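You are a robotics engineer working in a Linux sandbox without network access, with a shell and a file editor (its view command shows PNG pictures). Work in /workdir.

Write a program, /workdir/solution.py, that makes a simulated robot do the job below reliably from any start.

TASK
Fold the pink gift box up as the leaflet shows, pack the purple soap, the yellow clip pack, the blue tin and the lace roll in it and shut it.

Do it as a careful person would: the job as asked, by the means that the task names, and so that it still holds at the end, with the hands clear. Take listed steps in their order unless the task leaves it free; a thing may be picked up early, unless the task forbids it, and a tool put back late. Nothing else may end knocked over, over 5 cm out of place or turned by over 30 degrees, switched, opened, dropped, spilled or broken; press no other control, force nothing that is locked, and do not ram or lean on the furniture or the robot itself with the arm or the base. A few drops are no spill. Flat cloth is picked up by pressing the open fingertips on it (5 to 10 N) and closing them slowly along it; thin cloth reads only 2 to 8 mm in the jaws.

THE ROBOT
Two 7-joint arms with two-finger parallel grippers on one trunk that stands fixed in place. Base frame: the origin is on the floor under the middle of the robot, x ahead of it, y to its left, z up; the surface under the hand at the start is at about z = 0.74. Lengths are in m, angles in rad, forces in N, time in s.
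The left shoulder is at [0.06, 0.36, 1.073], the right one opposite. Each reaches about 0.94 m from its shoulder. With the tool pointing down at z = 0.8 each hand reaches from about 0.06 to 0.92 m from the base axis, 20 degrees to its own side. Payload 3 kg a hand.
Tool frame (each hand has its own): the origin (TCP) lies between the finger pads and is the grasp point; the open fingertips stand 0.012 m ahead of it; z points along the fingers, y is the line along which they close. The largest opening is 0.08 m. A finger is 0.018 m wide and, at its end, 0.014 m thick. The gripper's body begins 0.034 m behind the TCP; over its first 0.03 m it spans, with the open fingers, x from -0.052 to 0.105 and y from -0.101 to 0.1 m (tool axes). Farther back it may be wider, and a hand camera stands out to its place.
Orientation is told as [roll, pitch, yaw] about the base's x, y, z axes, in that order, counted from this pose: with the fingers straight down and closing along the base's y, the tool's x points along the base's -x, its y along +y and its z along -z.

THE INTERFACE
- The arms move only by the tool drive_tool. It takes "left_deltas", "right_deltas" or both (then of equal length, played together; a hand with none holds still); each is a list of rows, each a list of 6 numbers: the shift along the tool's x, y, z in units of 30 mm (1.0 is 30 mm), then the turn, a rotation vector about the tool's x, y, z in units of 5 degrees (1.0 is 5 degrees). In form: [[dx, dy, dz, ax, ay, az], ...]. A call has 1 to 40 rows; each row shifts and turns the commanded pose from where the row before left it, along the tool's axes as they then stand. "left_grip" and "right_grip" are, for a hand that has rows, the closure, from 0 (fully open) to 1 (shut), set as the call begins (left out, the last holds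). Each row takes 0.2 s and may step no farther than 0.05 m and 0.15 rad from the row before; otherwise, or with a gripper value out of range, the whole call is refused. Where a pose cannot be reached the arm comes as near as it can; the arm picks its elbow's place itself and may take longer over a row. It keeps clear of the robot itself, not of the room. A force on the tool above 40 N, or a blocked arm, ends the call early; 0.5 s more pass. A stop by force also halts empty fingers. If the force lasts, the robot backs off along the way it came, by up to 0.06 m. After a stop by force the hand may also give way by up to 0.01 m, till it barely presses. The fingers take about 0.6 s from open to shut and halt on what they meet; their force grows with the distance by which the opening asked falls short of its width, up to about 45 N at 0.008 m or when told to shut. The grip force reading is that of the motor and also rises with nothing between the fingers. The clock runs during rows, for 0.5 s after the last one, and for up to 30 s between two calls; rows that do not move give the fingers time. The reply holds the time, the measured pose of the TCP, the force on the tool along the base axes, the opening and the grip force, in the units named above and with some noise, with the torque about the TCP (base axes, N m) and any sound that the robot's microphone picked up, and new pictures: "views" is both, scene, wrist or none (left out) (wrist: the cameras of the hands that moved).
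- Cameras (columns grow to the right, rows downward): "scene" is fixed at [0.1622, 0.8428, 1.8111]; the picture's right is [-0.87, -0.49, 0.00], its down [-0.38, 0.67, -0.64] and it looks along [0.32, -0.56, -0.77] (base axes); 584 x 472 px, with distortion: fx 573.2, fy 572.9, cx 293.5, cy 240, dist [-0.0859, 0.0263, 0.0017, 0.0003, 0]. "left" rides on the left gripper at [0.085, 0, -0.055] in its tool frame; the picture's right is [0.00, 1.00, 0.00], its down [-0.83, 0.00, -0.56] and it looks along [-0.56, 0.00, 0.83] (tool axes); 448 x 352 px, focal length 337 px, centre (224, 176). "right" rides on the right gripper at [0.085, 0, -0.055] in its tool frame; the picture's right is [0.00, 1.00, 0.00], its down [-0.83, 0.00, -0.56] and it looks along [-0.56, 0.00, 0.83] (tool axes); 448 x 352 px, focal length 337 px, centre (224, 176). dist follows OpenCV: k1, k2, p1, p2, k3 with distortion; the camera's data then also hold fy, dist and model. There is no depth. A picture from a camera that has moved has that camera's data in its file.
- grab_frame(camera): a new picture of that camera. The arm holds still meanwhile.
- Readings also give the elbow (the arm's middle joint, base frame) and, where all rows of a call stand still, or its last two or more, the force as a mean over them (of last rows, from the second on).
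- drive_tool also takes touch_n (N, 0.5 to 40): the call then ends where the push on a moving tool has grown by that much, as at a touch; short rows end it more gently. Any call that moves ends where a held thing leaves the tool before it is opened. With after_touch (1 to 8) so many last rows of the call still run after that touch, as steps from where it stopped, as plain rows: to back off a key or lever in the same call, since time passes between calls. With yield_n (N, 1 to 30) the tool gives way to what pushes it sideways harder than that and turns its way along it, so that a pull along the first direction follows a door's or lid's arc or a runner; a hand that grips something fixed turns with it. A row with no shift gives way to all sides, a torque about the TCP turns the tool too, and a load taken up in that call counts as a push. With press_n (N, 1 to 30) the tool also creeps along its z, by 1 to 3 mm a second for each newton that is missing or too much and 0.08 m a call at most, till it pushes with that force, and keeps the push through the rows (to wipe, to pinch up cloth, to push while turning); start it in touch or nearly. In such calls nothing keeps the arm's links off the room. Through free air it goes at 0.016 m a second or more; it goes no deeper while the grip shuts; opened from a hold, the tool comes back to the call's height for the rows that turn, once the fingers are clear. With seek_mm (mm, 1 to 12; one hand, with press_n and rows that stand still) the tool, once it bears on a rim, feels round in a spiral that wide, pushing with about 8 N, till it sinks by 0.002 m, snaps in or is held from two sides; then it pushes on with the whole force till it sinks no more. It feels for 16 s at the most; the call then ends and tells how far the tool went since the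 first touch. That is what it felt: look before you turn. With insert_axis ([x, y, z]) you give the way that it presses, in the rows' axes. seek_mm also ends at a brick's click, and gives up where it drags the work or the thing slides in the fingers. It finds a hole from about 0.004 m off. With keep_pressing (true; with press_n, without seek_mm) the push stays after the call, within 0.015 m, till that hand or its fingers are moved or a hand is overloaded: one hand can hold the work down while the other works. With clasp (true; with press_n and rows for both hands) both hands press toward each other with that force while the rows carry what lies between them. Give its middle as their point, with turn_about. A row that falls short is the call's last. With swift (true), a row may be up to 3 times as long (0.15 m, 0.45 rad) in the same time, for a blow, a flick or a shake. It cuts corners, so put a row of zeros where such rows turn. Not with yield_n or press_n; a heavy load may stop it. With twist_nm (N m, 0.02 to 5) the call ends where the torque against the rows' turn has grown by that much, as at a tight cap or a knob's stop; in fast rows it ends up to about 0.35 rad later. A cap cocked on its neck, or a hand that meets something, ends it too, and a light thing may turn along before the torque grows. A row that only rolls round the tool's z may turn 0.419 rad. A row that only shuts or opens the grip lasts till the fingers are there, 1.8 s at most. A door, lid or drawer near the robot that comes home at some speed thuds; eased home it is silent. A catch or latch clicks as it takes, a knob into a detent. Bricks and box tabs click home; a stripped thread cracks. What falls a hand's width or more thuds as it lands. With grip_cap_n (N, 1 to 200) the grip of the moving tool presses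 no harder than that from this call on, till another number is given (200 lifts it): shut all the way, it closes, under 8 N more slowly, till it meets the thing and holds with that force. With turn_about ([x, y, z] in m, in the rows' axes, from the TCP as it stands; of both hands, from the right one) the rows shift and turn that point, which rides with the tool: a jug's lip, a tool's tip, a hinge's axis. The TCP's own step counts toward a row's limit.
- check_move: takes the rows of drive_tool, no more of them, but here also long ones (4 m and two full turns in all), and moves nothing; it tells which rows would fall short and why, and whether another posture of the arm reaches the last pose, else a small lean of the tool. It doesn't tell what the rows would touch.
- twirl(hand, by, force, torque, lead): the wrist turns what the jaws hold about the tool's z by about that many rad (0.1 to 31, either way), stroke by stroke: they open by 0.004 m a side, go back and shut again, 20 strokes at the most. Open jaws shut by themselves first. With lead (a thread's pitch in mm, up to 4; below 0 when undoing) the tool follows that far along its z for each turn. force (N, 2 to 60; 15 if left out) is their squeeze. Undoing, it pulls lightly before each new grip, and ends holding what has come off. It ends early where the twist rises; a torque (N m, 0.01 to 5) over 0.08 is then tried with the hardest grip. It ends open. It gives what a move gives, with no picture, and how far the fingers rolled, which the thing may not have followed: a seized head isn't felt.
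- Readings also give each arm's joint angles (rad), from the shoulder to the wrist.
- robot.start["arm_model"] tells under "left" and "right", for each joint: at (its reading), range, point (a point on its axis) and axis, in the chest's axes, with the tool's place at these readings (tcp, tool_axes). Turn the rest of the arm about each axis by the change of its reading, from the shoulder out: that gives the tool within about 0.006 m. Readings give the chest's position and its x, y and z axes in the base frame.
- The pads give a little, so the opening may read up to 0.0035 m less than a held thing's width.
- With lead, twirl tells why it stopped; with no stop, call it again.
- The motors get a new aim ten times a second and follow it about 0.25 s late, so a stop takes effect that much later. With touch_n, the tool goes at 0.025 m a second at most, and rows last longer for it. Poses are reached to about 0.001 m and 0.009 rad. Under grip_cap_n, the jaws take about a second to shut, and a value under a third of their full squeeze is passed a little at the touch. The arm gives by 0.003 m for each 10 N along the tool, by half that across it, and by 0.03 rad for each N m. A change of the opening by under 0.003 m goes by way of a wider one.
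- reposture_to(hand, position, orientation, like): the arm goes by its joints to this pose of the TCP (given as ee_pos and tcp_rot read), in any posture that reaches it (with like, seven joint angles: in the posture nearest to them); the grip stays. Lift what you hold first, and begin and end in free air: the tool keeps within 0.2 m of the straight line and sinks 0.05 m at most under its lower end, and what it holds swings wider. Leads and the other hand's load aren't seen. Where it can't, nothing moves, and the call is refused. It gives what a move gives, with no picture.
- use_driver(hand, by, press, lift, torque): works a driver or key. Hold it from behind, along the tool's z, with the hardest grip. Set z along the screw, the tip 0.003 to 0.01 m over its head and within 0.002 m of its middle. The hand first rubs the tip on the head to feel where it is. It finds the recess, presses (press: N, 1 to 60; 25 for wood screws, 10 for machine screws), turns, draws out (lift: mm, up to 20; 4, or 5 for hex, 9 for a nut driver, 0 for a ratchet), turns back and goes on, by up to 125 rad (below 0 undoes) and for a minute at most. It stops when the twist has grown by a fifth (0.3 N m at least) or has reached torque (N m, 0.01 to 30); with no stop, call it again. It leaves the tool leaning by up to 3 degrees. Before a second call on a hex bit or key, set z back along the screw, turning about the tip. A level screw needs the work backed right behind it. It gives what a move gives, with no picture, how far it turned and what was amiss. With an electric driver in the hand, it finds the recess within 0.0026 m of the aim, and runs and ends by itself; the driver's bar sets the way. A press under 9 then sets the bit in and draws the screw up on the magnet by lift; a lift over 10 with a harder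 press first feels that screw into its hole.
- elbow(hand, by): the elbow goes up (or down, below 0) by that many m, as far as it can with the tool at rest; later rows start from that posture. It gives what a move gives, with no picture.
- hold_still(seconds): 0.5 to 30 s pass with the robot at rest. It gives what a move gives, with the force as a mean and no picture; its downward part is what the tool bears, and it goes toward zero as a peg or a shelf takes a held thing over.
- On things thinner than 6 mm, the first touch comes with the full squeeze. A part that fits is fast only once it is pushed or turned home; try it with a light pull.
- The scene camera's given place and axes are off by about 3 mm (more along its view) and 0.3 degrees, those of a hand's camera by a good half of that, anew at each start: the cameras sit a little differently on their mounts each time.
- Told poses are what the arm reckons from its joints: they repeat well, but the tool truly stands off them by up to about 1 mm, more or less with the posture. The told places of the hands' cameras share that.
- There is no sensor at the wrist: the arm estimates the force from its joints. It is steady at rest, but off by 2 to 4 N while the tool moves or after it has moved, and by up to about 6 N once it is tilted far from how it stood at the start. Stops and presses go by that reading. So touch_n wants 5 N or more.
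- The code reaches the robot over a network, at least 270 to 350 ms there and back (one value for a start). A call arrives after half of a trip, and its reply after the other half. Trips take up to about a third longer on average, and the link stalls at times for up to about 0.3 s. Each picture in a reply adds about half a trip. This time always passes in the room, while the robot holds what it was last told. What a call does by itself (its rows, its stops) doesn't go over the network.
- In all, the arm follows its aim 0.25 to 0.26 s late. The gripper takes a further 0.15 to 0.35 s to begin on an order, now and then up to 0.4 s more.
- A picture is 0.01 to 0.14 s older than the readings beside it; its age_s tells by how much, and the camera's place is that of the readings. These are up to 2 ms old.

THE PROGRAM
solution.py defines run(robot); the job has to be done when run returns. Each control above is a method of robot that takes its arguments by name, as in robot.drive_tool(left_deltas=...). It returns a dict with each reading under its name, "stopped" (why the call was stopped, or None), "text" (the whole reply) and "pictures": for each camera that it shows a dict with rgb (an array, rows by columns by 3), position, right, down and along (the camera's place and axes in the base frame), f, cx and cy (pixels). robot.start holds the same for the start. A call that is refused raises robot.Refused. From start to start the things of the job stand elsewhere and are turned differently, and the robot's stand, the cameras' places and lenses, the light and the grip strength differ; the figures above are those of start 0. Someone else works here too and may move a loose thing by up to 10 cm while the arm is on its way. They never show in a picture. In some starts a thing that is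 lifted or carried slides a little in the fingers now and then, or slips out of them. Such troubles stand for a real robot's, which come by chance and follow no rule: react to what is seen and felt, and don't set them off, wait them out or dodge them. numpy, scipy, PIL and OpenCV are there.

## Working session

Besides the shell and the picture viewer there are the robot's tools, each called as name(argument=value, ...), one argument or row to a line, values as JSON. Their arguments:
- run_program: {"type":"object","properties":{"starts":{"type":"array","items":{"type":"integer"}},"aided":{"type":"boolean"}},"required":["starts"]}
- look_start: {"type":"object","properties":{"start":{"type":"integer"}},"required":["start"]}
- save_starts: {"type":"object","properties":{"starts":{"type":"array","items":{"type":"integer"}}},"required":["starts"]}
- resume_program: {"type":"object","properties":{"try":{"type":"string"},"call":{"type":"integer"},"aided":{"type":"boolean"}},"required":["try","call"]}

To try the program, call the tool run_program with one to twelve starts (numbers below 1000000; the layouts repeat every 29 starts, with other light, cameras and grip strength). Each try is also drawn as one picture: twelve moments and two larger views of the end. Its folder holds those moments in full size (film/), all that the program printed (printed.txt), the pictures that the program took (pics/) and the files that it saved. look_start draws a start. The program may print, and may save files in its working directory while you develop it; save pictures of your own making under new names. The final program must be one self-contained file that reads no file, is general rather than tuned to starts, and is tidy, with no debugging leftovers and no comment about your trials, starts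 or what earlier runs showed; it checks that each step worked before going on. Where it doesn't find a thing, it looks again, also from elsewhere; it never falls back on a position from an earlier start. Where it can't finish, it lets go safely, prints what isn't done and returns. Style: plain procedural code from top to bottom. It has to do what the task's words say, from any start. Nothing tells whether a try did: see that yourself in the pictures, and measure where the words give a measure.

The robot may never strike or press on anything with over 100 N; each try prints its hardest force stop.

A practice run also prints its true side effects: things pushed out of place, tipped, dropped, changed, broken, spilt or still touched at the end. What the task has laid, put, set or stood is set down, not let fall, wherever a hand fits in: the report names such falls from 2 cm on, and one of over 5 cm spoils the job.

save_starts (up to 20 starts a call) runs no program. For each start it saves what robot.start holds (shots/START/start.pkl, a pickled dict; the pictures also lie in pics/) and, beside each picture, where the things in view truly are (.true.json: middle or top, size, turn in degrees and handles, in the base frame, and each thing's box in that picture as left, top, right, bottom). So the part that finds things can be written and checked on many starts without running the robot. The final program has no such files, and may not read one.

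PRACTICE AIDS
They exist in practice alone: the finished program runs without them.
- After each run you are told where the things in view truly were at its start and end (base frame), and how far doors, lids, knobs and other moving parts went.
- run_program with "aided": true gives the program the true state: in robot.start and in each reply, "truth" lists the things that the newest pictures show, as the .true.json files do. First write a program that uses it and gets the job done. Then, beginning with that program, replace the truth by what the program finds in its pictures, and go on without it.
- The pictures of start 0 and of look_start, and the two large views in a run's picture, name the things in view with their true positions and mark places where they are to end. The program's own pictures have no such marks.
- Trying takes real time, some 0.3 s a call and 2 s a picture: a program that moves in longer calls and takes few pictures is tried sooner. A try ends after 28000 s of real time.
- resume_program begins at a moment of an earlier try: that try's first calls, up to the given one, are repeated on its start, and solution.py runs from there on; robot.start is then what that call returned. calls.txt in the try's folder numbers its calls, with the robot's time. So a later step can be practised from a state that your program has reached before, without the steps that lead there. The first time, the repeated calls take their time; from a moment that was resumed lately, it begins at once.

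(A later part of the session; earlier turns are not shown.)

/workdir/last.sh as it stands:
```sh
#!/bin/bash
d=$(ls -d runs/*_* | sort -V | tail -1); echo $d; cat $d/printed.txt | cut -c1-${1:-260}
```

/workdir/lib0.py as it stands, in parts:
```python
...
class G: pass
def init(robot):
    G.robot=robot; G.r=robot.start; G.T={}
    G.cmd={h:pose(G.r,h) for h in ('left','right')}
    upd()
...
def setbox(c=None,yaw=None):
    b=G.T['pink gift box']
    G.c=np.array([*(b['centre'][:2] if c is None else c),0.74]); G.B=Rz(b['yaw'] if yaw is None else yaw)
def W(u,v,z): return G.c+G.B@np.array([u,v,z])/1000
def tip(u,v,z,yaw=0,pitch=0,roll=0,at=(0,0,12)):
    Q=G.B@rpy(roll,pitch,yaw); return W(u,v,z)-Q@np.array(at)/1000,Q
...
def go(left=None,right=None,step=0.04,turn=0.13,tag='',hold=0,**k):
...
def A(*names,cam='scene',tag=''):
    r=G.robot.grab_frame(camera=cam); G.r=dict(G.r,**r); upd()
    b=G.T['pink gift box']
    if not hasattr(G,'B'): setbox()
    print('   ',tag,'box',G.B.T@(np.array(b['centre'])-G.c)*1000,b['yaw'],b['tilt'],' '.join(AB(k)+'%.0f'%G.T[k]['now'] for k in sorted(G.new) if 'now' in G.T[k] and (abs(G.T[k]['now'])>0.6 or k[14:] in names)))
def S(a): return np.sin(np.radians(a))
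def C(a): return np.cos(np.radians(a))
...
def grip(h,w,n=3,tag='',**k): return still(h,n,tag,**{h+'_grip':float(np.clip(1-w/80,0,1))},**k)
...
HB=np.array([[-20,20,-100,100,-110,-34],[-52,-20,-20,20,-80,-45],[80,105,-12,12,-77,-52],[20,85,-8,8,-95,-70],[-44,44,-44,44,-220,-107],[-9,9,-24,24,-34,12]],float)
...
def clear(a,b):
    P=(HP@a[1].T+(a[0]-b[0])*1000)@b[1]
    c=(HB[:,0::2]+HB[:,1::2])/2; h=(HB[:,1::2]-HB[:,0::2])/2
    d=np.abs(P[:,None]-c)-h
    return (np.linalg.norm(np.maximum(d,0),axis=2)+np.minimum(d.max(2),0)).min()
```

resume_program(
  try="016_start2",
  call=26,
  aided=true,
)

```text
start 2: the program ran to its end; ended at 198 s after 48 calls; force stops 0; side effects: none; picture: runs/020_start2/film.png
truly, at the start (base frame, m): pink gift box middle [0.531, 0.086, 0.741], turned -102.0 degrees; purple soap middle [0.638, -0.267, 0.757], turned 89.0 degrees; pink gift box inside top [0.533, 0.085, 0.743], turned -102.0 degrees; yellow clip pack middle [0.64, -0.183, 0.756], turned 89.0 degrees; blue tin middle [0.731, -0.184, 0.757], turned 89.0 degrees; lace roll middle [0.729, -0.268, 0.757], turned 89.0 degrees; pink gift box left back ear middle [0.644, 0.18, 0.741], turned to 0.0 degrees (shut 90.0, open 0.0); pink gift box left lid wing middle [0.729, 0.151, 0.741], turned to 0.0 degrees (shut 90.0, open 0.0); pink gift box back wall middle [0.62, 0.067, 0.741], turned to -0.0 degrees (shut 90.0, open 0.0); pink gift box left side middle [0.555, 0.199, 0.741], turned to 0.0 degrees (shut 90.0, open 0.0); pink gift box lid middle [0.704, 0.049, 0.741], turned to -0.0 degrees (shut 90.0, open 0.0); board of goods middle [0.682, -0.226, 0.744], turned 89.0 degrees; pink gift box right side middle [0.507, -0.028, 0.741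], turned to 0.0 degrees (shut 90.0, open 0.0); pink gift box lid flap middle [0.784, 0.032, 0.741], turned to 0.0 degrees (shut 90.0, open 0.0); pink gift box left front ear middle [0.465, 0.218, 0.741], turned to -0.0 degrees (shut 90.0, open 0.0); pink gift box right back ear middle [0.596, -0.047, 0.741], turned to 0.0 degrees (shut 90.0, open 0.0)
truly, at the end (base frame, m): pink gift box middle [0.536, 0.095, 0.741], turned -103.0 degrees; purple soap middle [0.638, -0.267, 0.757], turned 89.0 degrees; pink gift box inside top [0.538, 0.095, 0.743], turned -103.0 degrees; yellow clip pack middle [0.64, -0.183, 0.756], turned 89.0 degrees; blue tin middle [0.731, -0.184, 0.757], turned 89.0 degrees; lace roll middle [0.729, -0.268, 0.757], turned 89.0 degrees; pink gift box left side middle [0.557, 0.188, 0.766], turned to 81.2 degrees (shut 90.0, open 0.0); pink gift box right side middle [0.515, 0.002, 0.766], turned to 79.4 degrees (shut 90.0, open 0.0); pink gift box left back ear middle [0.614, 0.148, 0.77], turned to 89.0 degrees (shut 90.0, open 0.0); pink gift box right front ear middle [0.459, 0.044, 0.771], turned to 87.1 degrees (shut 90.0, open 0.0); pink gift box left front ear middle [0.487, 0.174, 0.77], turned to 85.8 degrees (shut 90.0, open 0.0); pink gift box right back ear middle [0.583, 0.014, 0.771], turned to 88.9 degrees (shut 90.0, open 0.0); pink gift box back wall middle [0.625, 0.075, 0.741], turned to 0.0 degrees (shut 90.0, open 0.0); pink gift box right lid wing middle [0.689, -0.047, 0.742], turned to 0.2 degrees (shut 90.0, open 0.0); pink gift box front wall middle [0.447, 0.115, 0.742], turned to 0.4 degrees (shut 90.0, open 0.0); pink gift box wall top middle [0.42, 0.122, 0.742], turned to -0.0 degrees (shut 90.0, open 0.0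)
truly, parts that move: pink gift box left back ear turns from 90 (shut) to 0 (open) degrees: 0 at the start, -0.8 to 152.9 on the way, 89 at the end; pink gift box left lid wing turns from 90 (shut) to 0 (open) degrees: 0 at the start, 0 to 0.5 on the way, 0.5 at the end; pink gift box back wall turns from 90 (shut) to 0 (open) degrees: -0 at the start, -0.6 to 0.8 on the way, 0 at the end; pink gift box left side turns from 90 (shut) to 0 (open) degrees: 0 at the start, 0 to 90.4 on the way, 81.2 at the end; pink gift box lid turns from 90 (shut) to 0 (open) degrees: -0 at the start, -0 to 0.2 on the way, 0 at the end; pink gift box right side turns from 90 (shut) to 0 (open) degrees: 0 at the start, 0 to 90.6 on the way, 79.4 at the end; pink gift box lid flap turns from 90 (shut) to 0 (open) degrees: 0 at the start, -0.1 to 0 on the way, -0 at the end; pink gift box left front ear turns from 90 (shut) to 0 (open) degrees: -0 at the start, -0.8 to 150.8 on the way, 85.8 at the end
9.7   88.4] F[-0.5 -1.1 -2.4] o31.8 | r [170.1  -1.4 111. ] F[-1.   1.   0.1] o32.4
    rest box [-2.5 -2.6  2. ] -103.0 0 LBE=-1 LFE=-1 LS=81 RBE=89 RFE=89 RS=81
 t=134.7 | l [-171.4    0.4  108.4] F[ 0.1  3.2 -2.3] o31.8 | r [169.8  -1.1 111.2] F[ 0.4 -0.5 -0.3] o32.4
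 t=137.2 | l [-170.5  -79.3  110. ] F[ 0.3 -0.4 -2.3] o39.8 | r [107.4  38.5  91. ] F[0.  0.4 0.9] o40.4
 t=140.6 | l [ -96.  -111.2   90. ] F[-2.1  1.4 -0.2] o39.8 | r [107.4  38.5  91. ] F[-0.4 -0.6 -0.8] o40.4
 t=142.2 | l [ -96.2 -112.    27.1] F[-3.8 -0.4 -1.4] o39.8 | r [95.2 37.8 27.4] F[0.6 0.4 1.2] o40.4
pinch t=144.1 | l [ -91.9 -110.9   27.3] F[-1.6  2.5 -1.8] o2.6 | r [95.4 36.9 27.4] F[ 1.2 -2.1  1. ] o3.1
 t=149.4 | l [-69.1 -19.1  27.4] F[-1.3 -2.  -1.5] o2.6 | r [95.8 38.  27.8] F[-0.2  0.1 -0.1] o2.9
 t=159.8 | l [-44.  -62.2  27.2] F[-2.6  3.3 -2.5] o2.6 | r [96.4 37.2 27.6] F[ 1.9 -3.   0.2] o2.9
 t=161.6 | l [-43.9 -62.5  27.1] F[ 1.5 -0.2 -2. ] o31.6 | r [95.4 37.9 27.6] F[ 0.6 -0.2  0.1] o32.0
 t=162.8 | l [-43.7 -63.1  89.9] F[ 0.5 -0.3 -2.9] o31.6 | r [107.3  37.9  90. ] F[ 0.8 -0.  -0.7] o32.0
 t=164.5 | l [-171.7    0.5  109.8] F[ 0.2 -1.3 -1.7] o31.6 | r [106.6  38.2  91. ] F[-0.4  0.6 -0.5] o32.0
    rest box [-2.1  4.6  2. ] -105.0 0 LBE=-1 LFE=86 LS=81 RBE=89 RFE=89 RS=81
 t=167.0 | l [-171.    80.7  109.8] F[-2.  -2.4 -3.1] o39.6 | r [107.4 -40.7  91.4] F[-1.2  1.1  0.6] o40.0
 t=170.5 | l [-97.2 110.   89.8] F[-2.   0.7 -2.6] o39.6 | r [107.1 -41.4  91.2] F[-0.5  0.3 -0.3] o40.0
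 t=172.1 | l [-97.7 110.6  27.4] F[-0.8 -1.3 -0.5] o39.6 | r [ 95.3 -41.7  28.1] F[-0.5  0.9  1.2] o40.0
pinch t=173.9 | l [-94.2 110.7  27.2] F[-5.1  0.5 -1.6] o2.4 | r [ 96.5 -41.9  28.2] F[ 2.3 -0.5  1.1] o2.6
 t=179.2 | l [-66.5  19.3  27.2] F[ 7.1 -6.2 -1.9] o2.5 | r [ 94.3 -39.1  29.4] F[-7.3  6.7 -0.4] o3.8
 t=189.6 | l [-43.1  61.6  29. ] F[ 4.3 -5.1  3.1] o2.8 | r [ 94.5 -41.2  28.6] F[-6.5  4.1 -0.5] o2.8
 t=192.8 | l [-42.   60.7  29.1] F[-1.3 -0.8 -1.2] o32.4 | r [ 94.5 -39.5  28.3] F[-1.   0.6  0.1] o31.6
 t=194.0 | l [-45.8  62.3  90.3] F[-0.2 -0.7 -2.1] o32.4 | r [107.3 -41.7  90.4] F[-1.2  0.9 -1.2] o31.6
 t=195.7 | l [-169.8   -0.6  110.5] F[ 1.   0.2 -2. ] o32.4 | r [107.3 -41.4  90.6] F[-0.8  0.7 -0.2] o31.6
    rest box [-4.6 -2.3  1. ] -103.0 0 LBE=89 LFE=86 LS=81 RBE=89 RFE=87 RS=79
 t=197.8 | l [-201.3    0.1  151.2] F[ 0.8 -1.4 -3.3] o32.4 | r [200.2  -1.6 151.3] F[-0.8 -0.   0. ] o31.6
     box [-4.6 -2.3  1. ] -103.0 0 LBE=89 LFE=86 LS=81 RBE=89 RFE=87 RS=79
```

```bash
cd /workdir && tail -2 runs/020_start2/calls.txt; cat >> lib0.py <<'EOF'
def ori(y,z,x=None):
    y=np.array(y,float);y/=np.linalg.norm(y);z=np.array(z,float);z-=y*(y@z);z/=np.linalg.norm(z)
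    return np.c_[np.cross(y,z),y,z]
def tipR(u,v,z,R,at=(0,0,12)):
    Q=G.B@R; return W(u,v,z)-Q@np.array(at)/1000,Q
def d(a): return np.array([-C(a),S(a)])
EOF
cat > e5.py <<'EOF'
def corner(b,r=40):
    a=min(92,max(0,(b-15)/1.4))
    c3=np.array([-66.7,1.5])+49*d(a)+6.5*d((a+b)/2)
    n=np.array([-S(b),-C(b)])
    if b<90:
        e=c3+47*d(b)+1.5*n
        return e[0],max(3,e[1]-7)
    return tuple(c3+r*d(b)+1.5*n)
def run(robot):
    init(robot);A(); setbox()
    K,H='left','right'; w=46
    h=lambda z,du=0: tip(91.5+du,42+(z-24)*0.84,z,90,40)
    k=lambda u,v,z,w=w: tip(u,v-w/2-14,z,0)
    go(**{H:h(90,4),K:k(15,-185,100),H+'_grip':0.5,K+'_grip':1-w/80})
    go(**{H:h(24,4),K:k(15,-180,8)},step=0.02)
    go(**{H:h(24),K:k(15,-177,0.3),H+'_grip':1},hold=4,step=0.004,tag='pinch');A()
    go(**{K:k(15,-165,0.3)},step=0.003,hold=2,tag='preload')
    go(**{K:[k(15,-122.2-43*C(a),0.3+0.87*46*S(a)) for a in range(4,41,4)]},hold=8);A()
    go(**{K:[k(15,-175,26),k(-35,-176,3)]},step=0.01);A()
    for b0,b1 in ((15,60),(60,90),(90,140),(140,180)):
        go(**{K:[k(-35,*corner(b)) for b in range(b0+5,b1+1,5)]});A()
    v,z=corner(180)
    go(**{K:k(-35,v,38)},step=0.004);A()
    go(**{K:tip(-35,-69-15,38,0) if 0 else tip(-35,-69+15,38,0),K+'_grip':1-30/80},step=0.003,hold=2);A()
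    go(**{K:tip(-35,-69+15,14,0)},step=0.004);A()
    go(**{K:tip(-35,-69+9,14,0),K+'_grip':1-18/80},step=0.002,hold=2);A()
    go(**{K:tip(-35,-63.5,14,0),K+'_grip':1},step=0.002,hold=3);A()
    grip(K,40);A()
EOF
cat lib0.py e5.py > solution.py
```

```text
73 197.8 s drive_tool
74 198.1 s grab_frame
```

resume_program(
  try="020_start2",
  call=74,
  aided=true,
)

```text
start 2: the program ran to its end; ended at 241 s after 30 calls; force stops 0; side effects: none; picture: runs/021_start2/film.png
truly, at the start (base frame, m): pink gift box middle [0.531, 0.086, 0.741], turned -102.0 degrees; purple soap middle [0.638, -0.267, 0.757], turned 89.0 degrees; pink gift box inside top [0.533, 0.085, 0.743], turned -102.0 degrees; yellow clip pack middle [0.64, -0.183, 0.756], turned 89.0 degrees; blue tin middle [0.731, -0.184, 0.757], turned 89.0 degrees; lace roll middle [0.729, -0.268, 0.757], turned 89.0 degrees; pink gift box left back ear middle [0.644, 0.18, 0.741], turned to 0.0 degrees (shut 90.0, open 0.0); pink gift box left lid wing middle [0.729, 0.151, 0.741], turned to 0.0 degrees (shut 90.0, open 0.0); pink gift box back wall middle [0.62, 0.067, 0.741], turned to -0.0 degrees (shut 90.0, open 0.0); pink gift box left side middle [0.555, 0.199, 0.741], turned to 0.0 degrees (shut 90.0, open 0.0); pink gift box lid middle [0.704, 0.049, 0.741], turned to -0.0 degrees (shut 90.0, open 0.0); board of goods middle [0.682, -0.226, 0.744], turned 89.0 degrees; pink gift box right side middle [0.507, -0.028, 0.741], turned to 0.0 degrees (shut 90.0, open 0.0); pink gift box lid flap middle [0.784, 0.032, 0.741], turned to 0.0 degrees (shut 90.0, open 0.0); pink gift box left front ear middle [0.465, 0.218, 0.741], turned to -0.0 degrees (shut 90.0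, open 0.0); pink gift box right back ear middle [0.596, -0.047, 0.741], turned to 0.0 degrees (shut 90.0, open 0.0)
truly, at the end (base frame, m): pink gift box middle [0.516, 0.102, 0.742], turned -109.0 degrees; purple soap middle [0.638, -0.267, 0.757], turned 89.0 degrees; yellow clip pack middle [0.64, -0.183, 0.756], turned 89.0 degrees; lace roll middle [0.729, -0.268, 0.757], turned 89.0 degrees; pink gift box right back ear middle [0.553, 0.016, 0.771], turned to 89.1 degrees (shut 90.0, open 0.0); pink gift box left front ear middle [0.476, 0.187, 0.77], turned to 85.1 degrees (shut 90.0, open 0.0); pink gift box front wall middle [0.43, 0.133, 0.742], turned to 0.0 degrees (shut 90.0, open 0.0); pink gift box right side middle [0.484, 0.012, 0.766], turned to 79.4 degrees (shut 90.0, open 0.0); pink gift box left side middle [0.548, 0.192, 0.766], turned to 80.8 degrees (shut 90.0, open 0.0); pink gift box wall top middle [0.404, 0.142, 0.742], turned to -0.2 degrees (shut 90.0, open 0.0); pink gift box back wall middle [0.602, 0.072, 0.741], turned to -0.0 degrees (shut 90.0, open 0.0); pink gift box right front ear middle [0.433, 0.061, 0.771], turned to 87.1 degrees (shut 90.0, open 0.0); pink gift box inner wall middle [0.378, 0.151, 0.741], turned to 0.1 degrees (shut 90.0, open 0.0); pink gift box left back ear middle [0.599, 0.146, 0.77], turned to 89.0 degrees (shut 90.0, open 0.0); pink gift box lid middle [0.683, 0.043, 0.742], turned to 0.0 degrees (shut 90.0, open 0.0); pink gift box lid flap middle [0.76, 0.016, 0.742], turned to -0.0 degrees (shut 90.0, open 0.0)
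truly, parts that move: pink gift box left back ear turns from 90 (shut) to 0 (open) degrees: 0 at the start, -0.8 to 152.9 on the way, 89 at the end; pink gift box left lid wing turns from 90 (shut) to 0 (open) degrees: 0 at the start, 0 to 0.5 on the way, 0.5 at the end; pink gift box back wall turns from 90 (shut) to 0 (open) degrees: -0 at the start, -0.6 to 0.8 on the way, -0 at the end; pink gift box left side turns from 90 (shut) to 0 (open) degrees: 0 at the start, 0 to 90.4 on the way, 80.8 at the end; pink gift box lid turns from 90 (shut) to 0 (open) degrees: -0 at the start, -0 to 0.2 on the way, 0 at the end; pink gift box right side turns from 90 (shut) to 0 (open) degrees: 0 at the start, 0 to 90.6 on the way, 79.4 at the end; pink gift box lid flap turns from 90 (shut) to 0 (open) degrees: 0 at the start, -0.1 to 0 on the way, -0 at the end; pink gift box left front ear turns from 90 (shut) to 0 (open) degrees: -0 at the start, -0.8 to 150.8 on the way, 85.1 at the end
4 -0.7 -0.4] o46.4 | r [95.8 42.8 23.6] F[-0.1  0.5  1.3] o39.7
pinch t=205.1 | l [  16.2 -213.1    2.8] F[-2.5 -3.5  8.1] o46.2 | r [91.7 42.3 23.7] F[-0.4  0.1  1.2] o0.0
     box [ -7.  -23.2   2. ] -107.0 0 LBE=89 LFE=86 RBE=92 RFE=87 RS=81
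preload t=207.6 | l [  15.8 -201.7    2.9] F[-0.6 -2.8  5.4] o46.0 | r [91.8 42.7 23.9] F[-0.2  1.1  1.4] o0.0
 t=212.1 | l [  15.3 -191.7   26.1] F[ 0.3  0.2 -1.3] o46.4 | r [91.7 42.4 23.7] F[0.2 0.6 1.2] o0.0
     box [ -2.5 -20.1   2. ] -109.0 0 LBE=89 LFE=86 LS=81 RBE=92 RFE=87 RS=80
 t=214.9 | l [ -33.6 -213.3    3.1] F[2.  0.9 0.6] o46.4 | r [91.6 42.5 23.6] F[ 0.4 -0.   0.7] o0.0
     box [ -2.3 -21.1   1. ] -109.0 0 LBE=89 LFE=86 LS=81 RBE=89 RFE=87 RS=80
 t=218.0 | l [ -34.2 -174.4   65.3] F[ 0.4  0.6 -0.5] o46.4 | r [91.6 42.5 23.5] F[ 0.1 -0.1 -0.4] o0.0
     box [ -2.3 -21.1   2. ] -109.0 0 LBE=89 LFE=86 LS=81 RBE=89 RFE=87 RS=79
 t=220.5 | l [ -34.7 -136.4   87. ] F[-0.1 -0.7 -2. ] o46.4 | r [91.6 42.5 23.6] F[ 0.6 -0.2  0.4] o0.0
     box [ -2.3 -21.1   2. ] -109.0 0 LBE=89 LFE=86 LS=81 RBE=89 RFE=87 RS=79
 t=223.8 | l [-34.6 -71.7  83.6] F[ 1.2 -0.6 -3.8] o46.4 | r [91.7 42.5 23.5] F[0.3 0.2 0.2] o0.0
     box [ -2.3 -21.1   2. ] -109.0 0 LBE=89 LFE=86 LS=81 RBE=89 RFE=87 RS=79
 t=226.8 | l [-34.2 -57.2  56.7] F[-0.1  1.5  0. ] o46.4 | r [91.6 42.5 23.5] F[ 0.1 -0.2  0.2] o0.0
     box [ -2.3 -21.1   2. ] -109.0 0 LBE=89 LFE=86 LS=81 RBE=89 RFE=87 RS=79
 t=229.1 | l [-34.5 -57.1  38.5] F[ 0.3  1.5 -1.7] o46.4 | r [91.6 42.5 23.6] F[ 0.  -0.1  0.4] o0.0
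     box [ -2.3 -21.1   2. ] -109.0 0 LBE=89 LFE=86 LS=81 RBE=89 RFE=87 RS=79
 t=231.1 | l [-34.8 -53.9  38.1] F[ 0.6  1.4 -2.7] o30.4 | r [91.6 42.5 23.5] F[0.5 0.1 0.7] o0.0
     box [ -2.3 -21.1   2. ] -109.0 0 LBE=89 LFE=86 LS=81 RBE=89 RFE=87 RS=79
 t=233.8 | l [-34.1 -54.   14.8] F[-0.1  0.2 -1.3] o30.4 | r [91.6 42.5 23.5] F[0.3 0.2 0.7] o0.0
     box [ -2.3 -21.1   2. ] -109.0 0 LBE=89 LFE=86 LS=81 RBE=89 RFE=87 RS=79
 t=236.1 | l [-34.7 -59.9  14.7] F[ 2.4  1.7 -2.6] o18.4 | r [91.6 42.5 23.5] F[ 0.  -0.2  0.2] o0.0
     box [ -2.3 -21.1   2. ] -109.0 0 LBE=89 LFE=85 LS=81 RBE=89 RFE=87 RS=79
 t=238.3 | l [-34.1 -63.   14.7] F[ 0.5  1.3 -1.3] o0.0 | r [91.6 42.5 23.5] F[-0.3 -0.1  0. ] o0.0
     box [ -2.3 -21.1   2. ] -109.0 0 LBE=89 LFE=85 LS=81 RBE=89 RFE=87 RS=79
 t=240.7 | l [-34.1 -63.   14.6] F[ 0.5  1.9 -1.5] o40.0 | r [91.6 42.5 23.5] F[-0.2 -0.5 -0.1] o0.0
     box [ -2.3 -21.1   2. ] -109.0 0 LBE=89 LFE=85 LS=81 RBE=89 RFE=87 RS=79
```

```bash
cd /workdir && ./last.sh 170 | head -40
```

```text
runs/021_start2
     box [0. 0. 1.] -103.0 0 LBE=89 LFE=86 LS=81 RBE=89 RFE=87 RS=79
 t=201.1 | l [  15.3 -222.5   99.6] F[-1.6  4.  -0.5] o46.4 | r [95.6 97.5 89. ] F[0.9 0.1 0.6] o39.6
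 t=202.9 | l [  15.7 -216.5    6.9] F[-1.4 -0.7 -0.4] o46.4 | r [95.8 42.8 23.6] F[-0.1  0.5  1.3] o39.7
pinch t=205.1 | l [  16.2 -213.1    2.8] F[-2.5 -3.5  8.1] o46.2 | r [91.7 42.3 23.7] F[-0.4  0.1  1.2] o0.0
     box [ -7.  -23.2   2. ] -107.0 0 LBE=89 LFE=86 RBE=92 RFE=87 RS=81
preload t=207.6 | l [  15.8 -201.7    2.9] F[-0.6 -2.8  5.4] o46.0 | r [91.8 42.7 23.9] F[-0.2  1.1  1.4] o0.0
 t=212.1 | l [  15.3 -191.7   26.1] F[ 0.3  0.2 -1.3] o46.4 | r [91.7 42.4 23.7] F[0.2 0.6 1.2] o0.0
     box [ -2.5 -20.1   2. ] -109.0 0 LBE=89 LFE=86 LS=81 RBE=92 RFE=87 RS=80
 t=214.9 | l [ -33.6 -213.3    3.1] F[2.  0.9 0.6] o46.4 | r [91.6 42.5 23.6] F[ 0.4 -0.   0.7] o0.0
     box [ -2.3 -21.1   1. ] -109.0 0 LBE=89 LFE=86 LS=81 RBE=89 RFE=87 RS=80
 t=218.0 | l [ -34.2 -174.4   65.3] F[ 0.4  0.6 -0.5] o46.4 | r [91.6 42.5 23.5] F[ 0.1 -0.1 -0.4] o0.0
     box [ -2.3 -21.1   2. ] -109.0 0 LBE=89 LFE=86 LS=81 RBE=89 RFE=87 RS=79
 t=220.5 | l [ -34.7 -136.4   87. ] F[-0.1 -0.7 -2. ] o46.4 | r [91.6 42.5 23.6] F[ 0.6 -0.2  0.4] o0.0
     box [ -2.3 -21.1   2. ] -109.0 0 LBE=89 LFE=86 LS=81 RBE=89 RFE=87 RS=79
 t=223.8 | l [-34.6 -71.7  83.6] F[ 1.2 -0.6 -3.8] o46.4 | r [91.7 42.5 23.5] F[0.3 0.2 0.2] o0.0
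     box [ -2.3 -21.1   2. ] -109.0 0 LBE=89 LFE=86 LS=81 RBE=89 RFE=87 RS=79
 t=226.8 | l [-34.2 -57.2  56.7] F[-0.1  1.5  0. ] o46.4 | r [91.6 42.5 23.5] F[ 0.1 -0.2  0.2] o0.0
     box [ -2.3 -21.1   2. ] -109.0 0 LBE=89 LFE=86 LS=81 RBE=89 RFE=87 RS=79
 t=229.1 | l [-34.5 -57.1  38.5] F[ 0.3  1.5 -1.7] o46.4 | r [91.6 42.5 23.6] F[ 0.  -0.1  0.4] o0.0
     box [ -2.3 -21.1   2. ] -109.0 0 LBE=89 LFE=86 LS=81 RBE=89 RFE=87 RS=79
 t=231.1 | l [-34.8 -53.9  38.1] F[ 0.6  1.4 -2.7] o30.4 | r [91.6 42.5 23.5] F[0.5 0.1 0.7] o0.0
     box [ -2.3 -21.1   2. ] -109.0 0 LBE=89 LFE=86 LS=81 RBE=89 RFE=87 RS=79
 t=233.8 | l [-34.1 -54.   14.8] F[-0.1  0.2 -1.3] o30.4 | r [91.6 42.5 23.5] F[0.3 0.2 0.7] o0.0
     box [ -2.3 -21.1   2. ] -109.0 0 LBE=89 LFE=86 LS=81 RBE=89 RFE=87 RS=79
 t=236.1 | l [-34.7 -59.9  14.7] F[ 2.4  1.7 -2.6] o18.4 | r [91.6 42.5 23.5] F[ 0.  -0.2  0.2] o0.0
     box [ -2.3 -21.1   2. ] -109.0 0 LBE=89 LFE=85 LS=81 RBE=89 RFE=87 RS=79
 t=238.3 | l [-34.1 -63.   14.7] F[ 0.5  1.3 -1.3] o0.0 | r [91.6 42.5 23.5] F[-0.3 -0.1  0. ] o0.0
     box [ -2.3 -21.1   2. ] -109.0 0 LBE=89 LFE=85 LS=81 RBE=89 RFE=87 RS=79
 t=240.7 | l [-34.1 -63.   14.6] F[ 0.5  1.9 -1.5] o40.0 | r [91.6 42.5 23.5] F[-0.2 -0.5 -0.1] o0.0
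     box [ -2.3 -21.1   2. ] -109.0 0 LBE=89 LFE=85 LS=81 RBE=89 RFE=87 RS=79
```

```bash
cd /workdir && cat >> lib0.py <<'EOF'
def _rect(a,b,c,e): return [(a,c),(b,c),(b,e),(a,e)]
PAN={'B':(None,None,None,_rect(-91.5,91.5,-66.6,66.6)),
 'FW':('B',(0,-66.7),(0,-1),_rect(-93,93,-115.7,-66.7)),'WT':('FW',(0,-115.7),(0,-1),_rect(-88,88,-122.2,-115.7)),
 'IW':('WT',(0,-122.2),(0,-1),_rect(-87,87,-169,-122.2)),'BW':('B',(0,66.6),(0,1),_rect(-91.5,91.5,66.6,115.5)),
 'L':('BW',(0,115.5),(0,1),_rect(-87.5,87.5,115.5,238.4)),'LF':('L',(0,238.4),(0,1),[(-82,238.4),(82,238.4),(71,280),(-71,280)])}
for n,s in (('R',1),('L',-1)):
    m=lambda P:[(s*u,v) for u,v in P]
    PAN[n+'S']=('B',(s*91.5,0),(s,0),m(_rect(91.5,141,-64,64)))
    PAN[n+'FE']=(n+'S',(0,-63),(0,-1),m([(95,-63),(139,-63),(139,-102),(128,-123),(95,-123)]))
    PAN[n+'BE']=(n+'S',(0,63),(0,1),m([(95,63),(139,63),(139,100),(128,120),(95,120)]))
    PAN[n+'LW']=('L',(s*87.5,0),(s,0),m([(87.5,123),(100,130),(112,143),(128,167),(128,217),(87.5,232)]))
def frames(an):
    F={}
    for n,(par,p,o,_) in PAN.items():
        if par is None: F[n]=(np.eye(3),np.zeros(3)); continue
        R=Rot.from_rotvec(np.cross([*o,0],[0,0,1])*np.radians(an.get(n,0))).as_matrix(); p=np.array([*p,1.5])
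        F[n]=(F[par][0]@R,F[par][0]@(p-R@p)+F[par][1])
    return F
def _samp(P):
    P=np.array(P,np.float32); lo,hi=P.min(0),P.max(0)
    g=[(u,v) for u in np.arange(lo[0],hi[0],5) for v in np.arange(lo[1],hi[1],5) if cv2.pointPolygonTest(P,(float(u),float(v)),False)>=0]
    g+=[a+(b-a)*t for a,b in zip(P,np.roll(P,1,0)) for t in np.linspace(0,1,int(np.linalg.norm(b-a)/2)+2)]
    return np.c_[np.array(g),np.full(len(g),1.5)]
SAMP={n:_samp(v[3]) for n,v in PAN.items()}
def boxclear(t,an,w=0,lim=15):
    hb=np.vstack([HB[:5]]+[[-9,9,*sorted((s*w/2,s*(w/2+t2))),z0,z1] for s in(-1,1) for t2,z0,z1 in((14,-5,12),(17,-15,-5),(21,-25,-15),(24,-34,-25))])
    c=(hb[:,0::2]+hb[:,1::2])/2; h=(hb[:,1::2]-hb[:,0::2])/2; out={}
    for n,(R,p) in frames(an).items():
        P=((SAMP[n]@R.T+p)@G.B.T+(G.c-t[0])*1000)@t[1]
        q=np.abs(P[:,None]-c)-h; D=(np.linalg.norm(np.maximum(q,0),axis=2)+np.minimum(q.max(2),0)).min(0)-1.5
        if D.min()<lim: out[n]=(round(D.min()),(['body','block','cam','brk','l7']+['f']*8)[D.argmin()])
    return out
EOF
cat > tmp/c1.py <<'EOF'
exec(open('lib0.py').read())
G.c=np.zeros(3);G.B=np.eye(3)
an=dict(RS=90,LS=81,RFE=89,LFE=89,RBE=89,LBE=89)
for v,z,p in ((30,32,40),(28,30,35),(32,30,25),(35,30,20),(42,28,0)):
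    h=tip(91.5,v,z,90,p)
    print(v,z,p,boxclear(h,an,3),[round(clear(tip(u,vv,zz,0),h)) for u in(-35,-45) for vv,zz in((-54,14),(-57,56),(-45,56))])
EOF
python3 tmp/c1.py
```

```text
30 32 40 {'RS': (0, 'f'), 'RBE': (4, 'f')} [6, 16, 9, 16, 22, 18]
28 30 35 {'RS': (0, 'f'), 'RBE': (7, 'f')} [6, 11, 6, 16, 19, 16]
32 30 25 {'RS': (0, 'f'), 'RBE': (10, 'f')} [7, 7, 7, 17, 17, 17]
35 30 20 {'RS': (0, 'f'), 'RBE': (9, 'f')} [6, 6, 6, 16, 16, 16]
42 28 0 {'RS': (0, 'f'), 'RBE': (11, 'f')} [6, 6, 6, 16, 16, 16]
```

```bash
cd /workdir && sed -i 's/h=lambda z,du=0: .*/h=lambda z,du=0: tip(91.5+du,30,z,90,25)/; s/h(24/h(30/g; s/-35,/-52,/g; s/tip(-52,-69-15,38,0) if 0 else //' e5.py && cat lib0.py e5.py > solution.py
```

```text
(no output)
```

resume_program(
  try="020_start2",
  call=74,
  aided=true,
)

```text
start 2: the program ran to its end; ended at 207 s after 6 calls; force stops 1, the hardest at 40 N; side effects: gift box right side is still touched; picture: runs/022_start2/film.png
truly, at the start (base frame, m): pink gift box middle [0.531, 0.086, 0.741], turned -102.0 degrees; purple soap middle [0.638, -0.267, 0.757], turned 89.0 degrees; pink gift box inside top [0.533, 0.085, 0.743], turned -102.0 degrees; yellow clip pack middle [0.64, -0.183, 0.756], turned 89.0 degrees; blue tin middle [0.731, -0.184, 0.757], turned 89.0 degrees; lace roll middle [0.729, -0.268, 0.757], turned 89.0 degrees; pink gift box left back ear middle [0.644, 0.18, 0.741], turned to 0.0 degrees (shut 90.0, open 0.0); pink gift box left lid wing middle [0.729, 0.151, 0.741], turned to 0.0 degrees (shut 90.0, open 0.0); pink gift box back wall middle [0.62, 0.067, 0.741], turned to -0.0 degrees (shut 90.0, open 0.0); pink gift box left side middle [0.555, 0.199, 0.741],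 turned to 0.0 degrees (shut 90.0, open 0.0); pink gift box lid middle [0.704, 0.049, 0.741], turned to -0.0 degrees (shut 90.0, open 0.0); board of goods middle [0.682, -0.226, 0.744], turned 89.0 degrees; pink gift box right side middle [0.507, -0.028, 0.741], turned to 0.0 degrees (shut 90.0, open 0.0); pink gift box lid flap middle [0.784, 0.032, 0.741], turned to 0.0 degrees (shut 90.0, open 0.0); pink gift box left front ear middle [0.465, 0.218, 0.741], turned to -0.0 degrees (shut 90.0, open 0.0); pink gift box right back ear middle [0.596, -0.047, 0.741], turned to 0.0 degrees (shut 90.0, open 0.0)
truly, at the end (base frame, m): pink gift box middle [0.538, 0.095, 0.742], turned -103.0 degrees; purple soap middle [0.638, -0.267, 0.757], turned 89.0 degrees; pink gift box inside top [0.539, 0.095, 0.743], turned -103.0 degrees; pink gift box right side middle [0.516, 0.006, 0.766], turned to 89.9 degrees (shut 90.0, open 0.0); pink gift box right back ear middle [0.585, 0.018, 0.766], turned to 88.9 degrees (shut 90.0, open 0.0); pink gift box inner wall middle [0.395, 0.13, 0.742], turned to -0.0 degrees (shut 90.0, open 0.0); pink gift box wall top middle [0.422, 0.123, 0.742], turned to -0.0 degrees (shut 90.0, open 0.0); pink gift box right front ear middle [0.46, 0.05, 0.766], turned to 87.1 degrees (shut 90.0, open 0.0); pink gift box back wall middle [0.626, 0.074, 0.742], turned to -0.0 degrees (shut 90.0, open 0.0); pink gift box front wall middle [0.449, 0.117, 0.742], turned to 0.3 degrees (shut 90.0, open 0.0); pink gift box right lid wing middle [0.688, -0.049, 0.742], turned to 0.2 degrees (shut 90.0, open 0.0); pink gift box left back ear middle [0.615, 0.147, 0.77], turned to 89.0 degrees (shut 90.0, open 0.0); pink gift box left front ear middle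 [0.49, 0.175, 0.77], turned to 85.8 degrees (shut 90.0, open 0.0); pink gift box lid middle [0.71, 0.054, 0.742], turned to 0.0 degrees (shut 90.0, open 0.0); pink gift box left side middle [0.56, 0.188, 0.766], turned to 81.0 degrees (shut 90.0, open 0.0); pink gift box lid flap middle [0.789, 0.035, 0.742], turned to -0.0 degrees (shut 90.0, open 0.0)
truly, parts that move: pink gift box left back ear turns from 90 (shut) to 0 (open) degrees: 0 at the start, 0 to 89 on the way, 89 at the end; pink gift box left lid wing turns from 90 (shut) to 0 (open) degrees: 0 at the start, 0 to 0.5 on the way, 0.5 at the end; pink gift box back wall turns from 90 (shut) to 0 (open) degrees: -0 at the start, -0 to -0 on the way, -0 at the end; pink gift box left side turns from 90 (shut) to 0 (open) degrees: 0 at the start, 0 to 81.2 on the way, 81 at the end; pink gift box lid turns from 90 (shut) to 0 (open) degrees: -0 at the start, -0 to -0 on the way, 0 at the end; pink gift box right side turns from 90 (shut) to 0 (open) degrees: 0 at the start, 0 to 89.9 on the way, 89.9 at the end; pink gift box lid flap turns from 90 (shut) to 0 (open) degrees: 0 at the start, 0 to 0 on the way, -0 at the end; pink gift box left front ear turns from 90 (shut) to 0 (open) degrees: -0 at the start, -0 to 85.8 on the way, 85.8 at the end
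     box [0. 0. 1.] -103.0 0 LBE=89 LFE=86 LS=81 RBE=89 RFE=87 RS=79
 t=201.1 | l [  15.6 -223.    99.7] F[-2.2  3.9 -1. ] o46.4 | r [95.4 30.2 89.6] F[0.8 0.5 0.6] o39.6
 t=203.0 | l [  15.4 -216.4    7.2] F[-0.5 -0.1 -0.9] o46.4 | r [96.1 30.6 29. ] F[-0.5  0.5  1.2] o39.6
pinch t=205.3 | l [  15.6 -214.1    0.3] F[0.5 0.8 1.9] o46.4 | r [92.  30.7 29.3] F[-0.5 -0.1  1.3] o2.8
     box [-0.4  1.9  2. ] -103.0 0 LBE=89 LFE=86 RBE=89 RFE=87 RS=90
preload t=207.1 | l [  15.4 -213.     0.6] F[ 1.3  0.3 -2.7] o46.4 | r [92.  30.8 29.2] F[-1.  -0.3  1.2] o2.6 STOP stopped in row 2 (left hand): the force on the tool passed its limit at 40 N (the readings are from after the stop); the commanded pose is now the measured one
time: 207.1
left_ee_pos: [0.325, 0.1279, 0.7526]
left_tcp_rot: [0.0, 0.0, -1.796]
left_wrist_force: [0.0, -1.3, -2.7]
left_ft_torque: [0.08, -0.1, 0.01]
left_opening: 0.0464
left_grasp_force: 0.1
left_joint angles: [0.658, 0.34, 0.003, 2.801, -0.227, 0.002, -0.906]
left_elbow: [0.2051, 0.248, 1.3429]
right_ee_pos: [0.5503, -0.0027, 0.7801]
right_tcp_rot: [-0.002, 0.438, -0.234]
right_wrist_force: [-0.1, 1.0, 1.2]
right_ft_torque: [-0.02, -0.02, 0.07]
right_opening: 0.0026
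right_grasp_force: 34.1
right_joint angles: [0.553, 0.766, 0.002, 1.686, 0.354, 1.037, 0.552]
right_elbow: [0.2969, -0.2139, 1.2431]
left joints allow a turn about the tool's z of: [3.491, -4.014]
chest position: [0.0001, -0.0003, 1.073]
chest axes: [[1.0, 0.0, -0.0001], [0.0, 1.0, 0.0001], [0.0001, -0.0001, 1.0]]
stops so far: 1, the hardest at 40 N
stopped in row 2 (left hand): the force on the tool passed its limit a
```

```bash
cd /workdir && ./last.sh 170 | head -12
```

```text
runs/022_start2
     box [0. 0. 1.] -103.0 0 LBE=89 LFE=86 LS=81 RBE=89 RFE=87 RS=79
 t=201.1 | l [  15.6 -223.    99.7] F[-2.2  3.9 -1. ] o46.4 | r [95.4 30.2 89.6] F[0.8 0.5 0.6] o39.6
 t=203.0 | l [  15.4 -216.4    7.2] F[-0.5 -0.1 -0.9] o46.4 | r [96.1 30.6 29. ] F[-0.5  0.5  1.2] o39.6
pinch t=205.3 | l [  15.6 -214.1    0.3] F[0.5 0.8 1.9] o46.4 | r [92.  30.7 29.3] F[-0.5 -0.1  1.3] o2.8
     box [-0.4  1.9  2. ] -103.0 0 LBE=89 LFE=86 RBE=89 RFE=87 RS=90
preload t=207.1 | l [  15.4 -213.     0.6] F[ 1.3  0.3 -2.7] o46.4 | r [92.  30.8 29.2] F[-1.  -0.3  1.2] o2.6 STOP stopped in row 2 (left hand): the force on the tool pa
time: 207.1
left_ee_pos: [0.325, 0.1279, 0.7526]
left_tcp_rot: [0.0, 0.0, -1.796]
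left_wrist_force: [0.0, -1.3, -2.7]
left_ft_torque: [0.08, -0.1, 0.01]
```

```bash
cd /workdir && sed -i 's/k=lambda u,v,z,w=w: .*/k=lambda u,v,z,w=w: tip(u,v,z,0,0,-3 if z<30 else 0,at=(0,w\/2+14,12))/' e5.py && cat lib0.py e5.py > solution.py; sed -i 's/print(G.r\[.text.\]\[:900\]); raise/raise/' lib0.py
```

```text
(no output)
```

resume_program(
  try="020_start2",
  call=74,
  aided=true,
)

```text
start 2: the program ran to its end; ended at 242 s after 30 calls; force stops 0; side effects: gift box right side is still touched; picture: runs/023_start2/film.png
truly, at the start (base frame, m): pink gift box middle [0.531, 0.086, 0.741], turned -102.0 degrees; purple soap middle [0.638, -0.267, 0.757], turned 89.0 degrees; pink gift box inside top [0.533, 0.085, 0.743], turned -102.0 degrees; yellow clip pack middle [0.64, -0.183, 0.756], turned 89.0 degrees; blue tin middle [0.731, -0.184, 0.757], turned 89.0 degrees; lace roll middle [0.729, -0.268, 0.757], turned 89.0 degrees; pink gift box left back ear middle [0.644, 0.18, 0.741], turned to 0.0 degrees (shut 90.0, open 0.0); pink gift box left lid wing middle [0.729, 0.151, 0.741], turned to 0.0 degrees (shut 90.0, open 0.0); pink gift box back wall middle [0.62, 0.067, 0.741], turned to -0.0 degrees (shut 90.0, open 0.0); pink gift box left side middle [0.555, 0.199, 0.741], turned to 0.0 degrees (shut 90.0, open 0.0); pink gift box lid middle [0.704, 0.049, 0.741], turned to -0.0 degrees (shut 90.0, open 0.0); board of goods middle [0.682, -0.226, 0.744], turned 89.0 degrees; pink gift box right side middle [0.507, -0.028, 0.741], turned to 0.0 degrees (shut 90.0, open 0.0); pink gift box lid flap middle [0.784, 0.032, 0.741], turned to 0.0 degrees (shut 90.0, open 0.0); pink gift box left front ear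 middle [0.465, 0.218, 0.741], turned to -0.0 degrees (shut 90.0, open 0.0); pink gift box right back ear middle [0.596, -0.047, 0.741], turned to 0.0 degrees (shut 90.0, open 0.0)
truly, at the end (base frame, m): pink gift box middle [0.537, 0.095, 0.741], turned -103.0 degrees; purple soap middle [0.638, -0.267, 0.757], turned 89.0 degrees; pink gift box inside top [0.539, 0.095, 0.743], turned -103.0 degrees; pink gift box left front ear middle [0.491, 0.175, 0.77], turned to 89.3 degrees (shut 90.0, open 0.0); pink gift box right side middle [0.516, 0.006, 0.766], turned to 90.0 degrees (shut 90.0, open 0.0); pink gift box right back ear middle [0.585, 0.019, 0.766], turned to 88.8 degrees (shut 90.0, open 0.0); pink gift box front wall middle [0.448, 0.116, 0.742], turned to -0.0 degrees (shut 90.0, open 0.0); pink gift box wall top middle [0.421, 0.123, 0.742], turned to 0.1 degrees (shut 90.0, open 0.0); pink gift box left side middle [0.559, 0.188, 0.766], turned to 80.7 degrees (shut 90.0, open 0.0); pink gift box inner wall middle [0.395, 0.129, 0.742], turned to 0.3 degrees (shut 90.0, open 0.0); pink gift box back wall middle [0.626, 0.075, 0.741], turned to 0.0 degrees (shut 90.0, open 0.0); pink gift box left back ear middle [0.615, 0.147, 0.77], turned to 89.0 degrees (shut 90.0, open 0.0); pink gift box right lid wing middle [0.689, -0.048, 0.742], turned to 0.2 degrees (shut 90.0, open 0.0); pink gift box lid middle [0.71, 0.055, 0.742], turned to 0.0 degrees (shut 90.0, open 0.0); pink gift box lid flap middle [0.789, 0.036, 0.742], turned to -0.0 degrees (shut 90.0, open 0.0); pink gift box left lid wing middle [0.737, 0.157, 0.742], turned to 0.4 degrees (shut 90.0, open 0.0)
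truly, parts that move: pink gift box left back ear turns from 90 (shut) to 0 (open) degrees: 0 at the start, 0 to 89 on the way, 89 at the end; pink gift box left lid wing turns from 90 (shut) to 0 (open) degrees: 0 at the start, 0 to 0.5 on the way, 0.4 at the end; pink gift box back wall turns from 90 (shut) to 0 (open) degrees: -0 at the start, -0.5 to -0 on the way, 0 at the end; pink gift box left side turns from 90 (shut) to 0 (open) degrees: 0 at the start, 0 to 81.2 on the way, 80.7 at the end; pink gift box lid turns from 90 (shut) to 0 (open) degrees: -0 at the start, -0 to 0.1 on the way, 0 at the end; pink gift box right side turns from 90 (shut) to 0 (open) degrees: 0 at the start, 0 to 90 on the way, 90 at the end; pink gift box lid flap turns from 90 (shut) to 0 (open) degrees: 0 at the start, 0 to 0 on the way, -0 at the end; pink gift box left front ear turns from 90 (shut) to 0 (open) degrees: -0 at the start, -0 to 90 on the way, 89.3 at the end
.6] o39.6
 t=202.9 | l [  16.1 -216.9    9.4] F[-1.6 -0.9 -0.5] o46.4 | r [96.1 30.4 29.5] F[-0.2 -0.1  1.5] o39.6
pinch t=205.1 | l [  15.8 -213.4    2.1] F[-0.9 -1.   2.4] o46.6 | r [91.7 30.9 29.5] F[-0.4  0.3  3.5] o2.6
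     box [-0.4  1.9  1. ] -103.0 0 LBE=89 LFE=86 RBE=89 RFE=87 RS=90
preload t=207.6 | l [  15.1 -203.2    2.4] F[-0.7 -4.3 -0.5] o45.7 | r [92.2 32.2 29.6] F[0.1 2.  2.6] o2.6
 t=212.1 | l [  14.4 -195.5   26.3] F[-1.9 -9.9 -2.6] o45.1 | r [92.9 34.5 30.1] F[1.5 8.1 2.2] o2.6
     box [0.4 7.3 2. ] -104.0 0 FW=7 IW=7 LBE=89 LFE=86 RBE=89 RFE=87 RS=90 WT=8
 t=215.3 | l [ -51.4 -213.1    4.7] F[ 0.6  0.2 -2.6] o46.4 | r [91.6 30.5 29.5] F[ 0.4 -0.3  4. ] o2.6
     box [-1.4  1.7  1. ] -103.0 0 LBE=89 LFE=86 RBE=89 RFE=87 RS=90
 t=218.5 | l [ -52.3 -173.9   65.1] F[ 0.8  0.1 -1.5] o46.4 | r [91.6 30.5 29.5] F[ 0.3 -0.   3.4] o2.6
     box [-1.4  1.7  1. ] -103.0 0 LBE=89 LFE=86 RBE=89 RFE=87 RS=90
 t=221.0 | l [ -51.7 -136.6   86.5] F[-0.8 -0.5 -1.2] o46.4 | r [91.6 30.5 29.5] F[ 0.7 -0.3  3.1] o2.6
     box [-1.4  1.7  1. ] -103.0 0 LBE=89 LFE=86 LS=81 RBE=89 RFE=87 RS=90
 t=224.3 | l [-51.9 -71.7  83.1] F[-0.2 -0.8 -1.4] o46.4 | r [91.6 30.5 29.5] F[ 0.6 -0.3  3.5] o2.6
     box [-1.4  1.7  1. ] -103.0 0 LBE=89 LFE=86 LS=81 RBE=89 RFE=87 RS=90
 t=227.2 | l [-51.6 -56.7  56.7] F[-0.2  0.4 -1.3] o46.4 | r [91.7 30.6 29.4] F[ 0.6 -0.8  3.5] o2.6
     box [-1.4  1.7  1. ] -103.0 0 LBE=89 LFE=86 LS=81 RBE=89 RFE=87 RS=90
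 t=229.5 | l [-51.9 -56.7  37.3] F[-0.6  0.3  0. ] o46.4 | r [91.7 30.6 29.4] F[0.4 0.2 2.8] o2.6
     box [-1.4  1.7  1. ] -103.0 0 LBE=89 LFE=86 LS=81 RBE=89 RFE=87 RS=90
 t=231.6 | l [-52.  -53.8  37.6] F[-0.9 -1.1 -2.2] o30.4 | r [91.7 30.6 29.4] F[0.7 0.2 3.1] o2.6
     box [-1.4  1.7  1. ] -103.0 0 LBE=89 LFE=86 LS=81 RBE=89 RFE=87 RS=90
 t=234.3 | l [-51.9 -53.6  13.9] F[-1.2  0.  -1.5] o30.4 | r [91.7 30.6 29.4] F[0.8 0.2 3.6] o2.6
     box [-1.4  1.7  1. ] -103.0 0 LBE=89 LFE=86 LS=81 RBE=89 RFE=87 RS=90
 t=236.6 | l [-51.4 -59.4  13.9] F[ 1.7  1.  -2.1] o18.4 | r [91.7 30.6 29.4] F[0.3 0.1 2.8] o2.6
     box [-1.4  1.7  1. ] -103.0 0 LBE=89 LFE=89 LS=81 RBE=89 RFE=87 RS=90
 t=238.9 | l [-51.2 -62.6  13.9] F[ 2.2  2.1 -1.8] o2.6 | r [91.5 30.3 29.4] F[-0.5 -1.3  3.1] o2.8
     box [-1.2  0.7  2. ] -103.0 0 LBE=89 LFE=90 LS=81 RBE=89 RFE=87 RS=90
 t=241.2 | l [-52.  -63.4  13.9] F[-1.4  1.7 -1. ] o39.6 | r [91.7 30.8 29.4] F[0.1 0.  2.6] o2.8
     box [-0.2  1.   1. ] -103.0 0 LBE=89 LFE=89 LS=81 RBE=89 RFE=87 RS=90
```

```bash
cd /workdir && ./last.sh 170 | head -14
```

```text
runs/023_start2
     box [0. 0. 1.] -103.0 0 LBE=89 LFE=86 LS=81 RBE=89 RFE=87 RS=79
 t=201.1 | l [  15.6 -223.    99.7] F[-2.2  3.9 -1. ] o46.4 | r [95.4 30.2 89.6] F[0.8 0.5 0.6] o39.6
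 t=202.9 | l [  16.1 -216.9    9.4] F[-1.6 -0.9 -0.5] o46.4 | r [96.1 30.4 29.5] F[-0.2 -0.1  1.5] o39.6
pinch t=205.1 | l [  15.8 -213.4    2.1] F[-0.9 -1.   2.4] o46.6 | r [91.7 30.9 29.5] F[-0.4  0.3  3.5] o2.6
     box [-0.4  1.9  1. ] -103.0 0 LBE=89 LFE=86 RBE=89 RFE=87 RS=90
preload t=207.6 | l [  15.1 -203.2    2.4] F[-0.7 -4.3 -0.5] o45.7 | r [92.2 32.2 29.6] F[0.1 2.  2.6] o2.6
 t=212.1 | l [  14.4 -195.5   26.3] F[-1.9 -9.9 -2.6] o45.1 | r [92.9 34.5 30.1] F[1.5 8.1 2.2] o2.6
     box [0.4 7.3 2. ] -104.0 0 FW=7 IW=7 LBE=89 LFE=86 RBE=89 RFE=87 RS=90 WT=8
 t=215.3 | l [ -51.4 -213.1    4.7] F[ 0.6  0.2 -2.6] o46.4 | r [91.6 30.5 29.5] F[ 0.4 -0.3  4. ] o2.6
     box [-1.4  1.7  1. ] -103.0 0 LBE=89 LFE=86 RBE=89 RFE=87 RS=90
 t=218.5 | l [ -52.3 -173.9   65.1] F[ 0.8  0.1 -1.5] o46.4 | r [91.6 30.5 29.5] F[ 0.3 -0.   3.4] o2.6
     box [-1.4  1.7  1. ] -103.0 0 LBE=89 LFE=86 RBE=89 RFE=87 RS=90
 t=221.0 | l [ -51.7 -136.6   86.5] F[-0.8 -0.5 -1.2] o46.4 | r [91.6 30.5 29.5] F[ 0.7 -0.3  3.1] o2.6
```

```bash
cd /workdir && sed -i 's/for a in range(4,41,4)\]},hold=8);A()/for a in range(4,69,4)]},hold=15);A()/; s/\[k(15,-175,26),k(-52,-176,3)\]/[k(15,-160,40),k(15,-178,30),k(-52,-178,3)]/' e5.py && cat lib0.py e5.py > solution.py
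```

```text
(no output)
```

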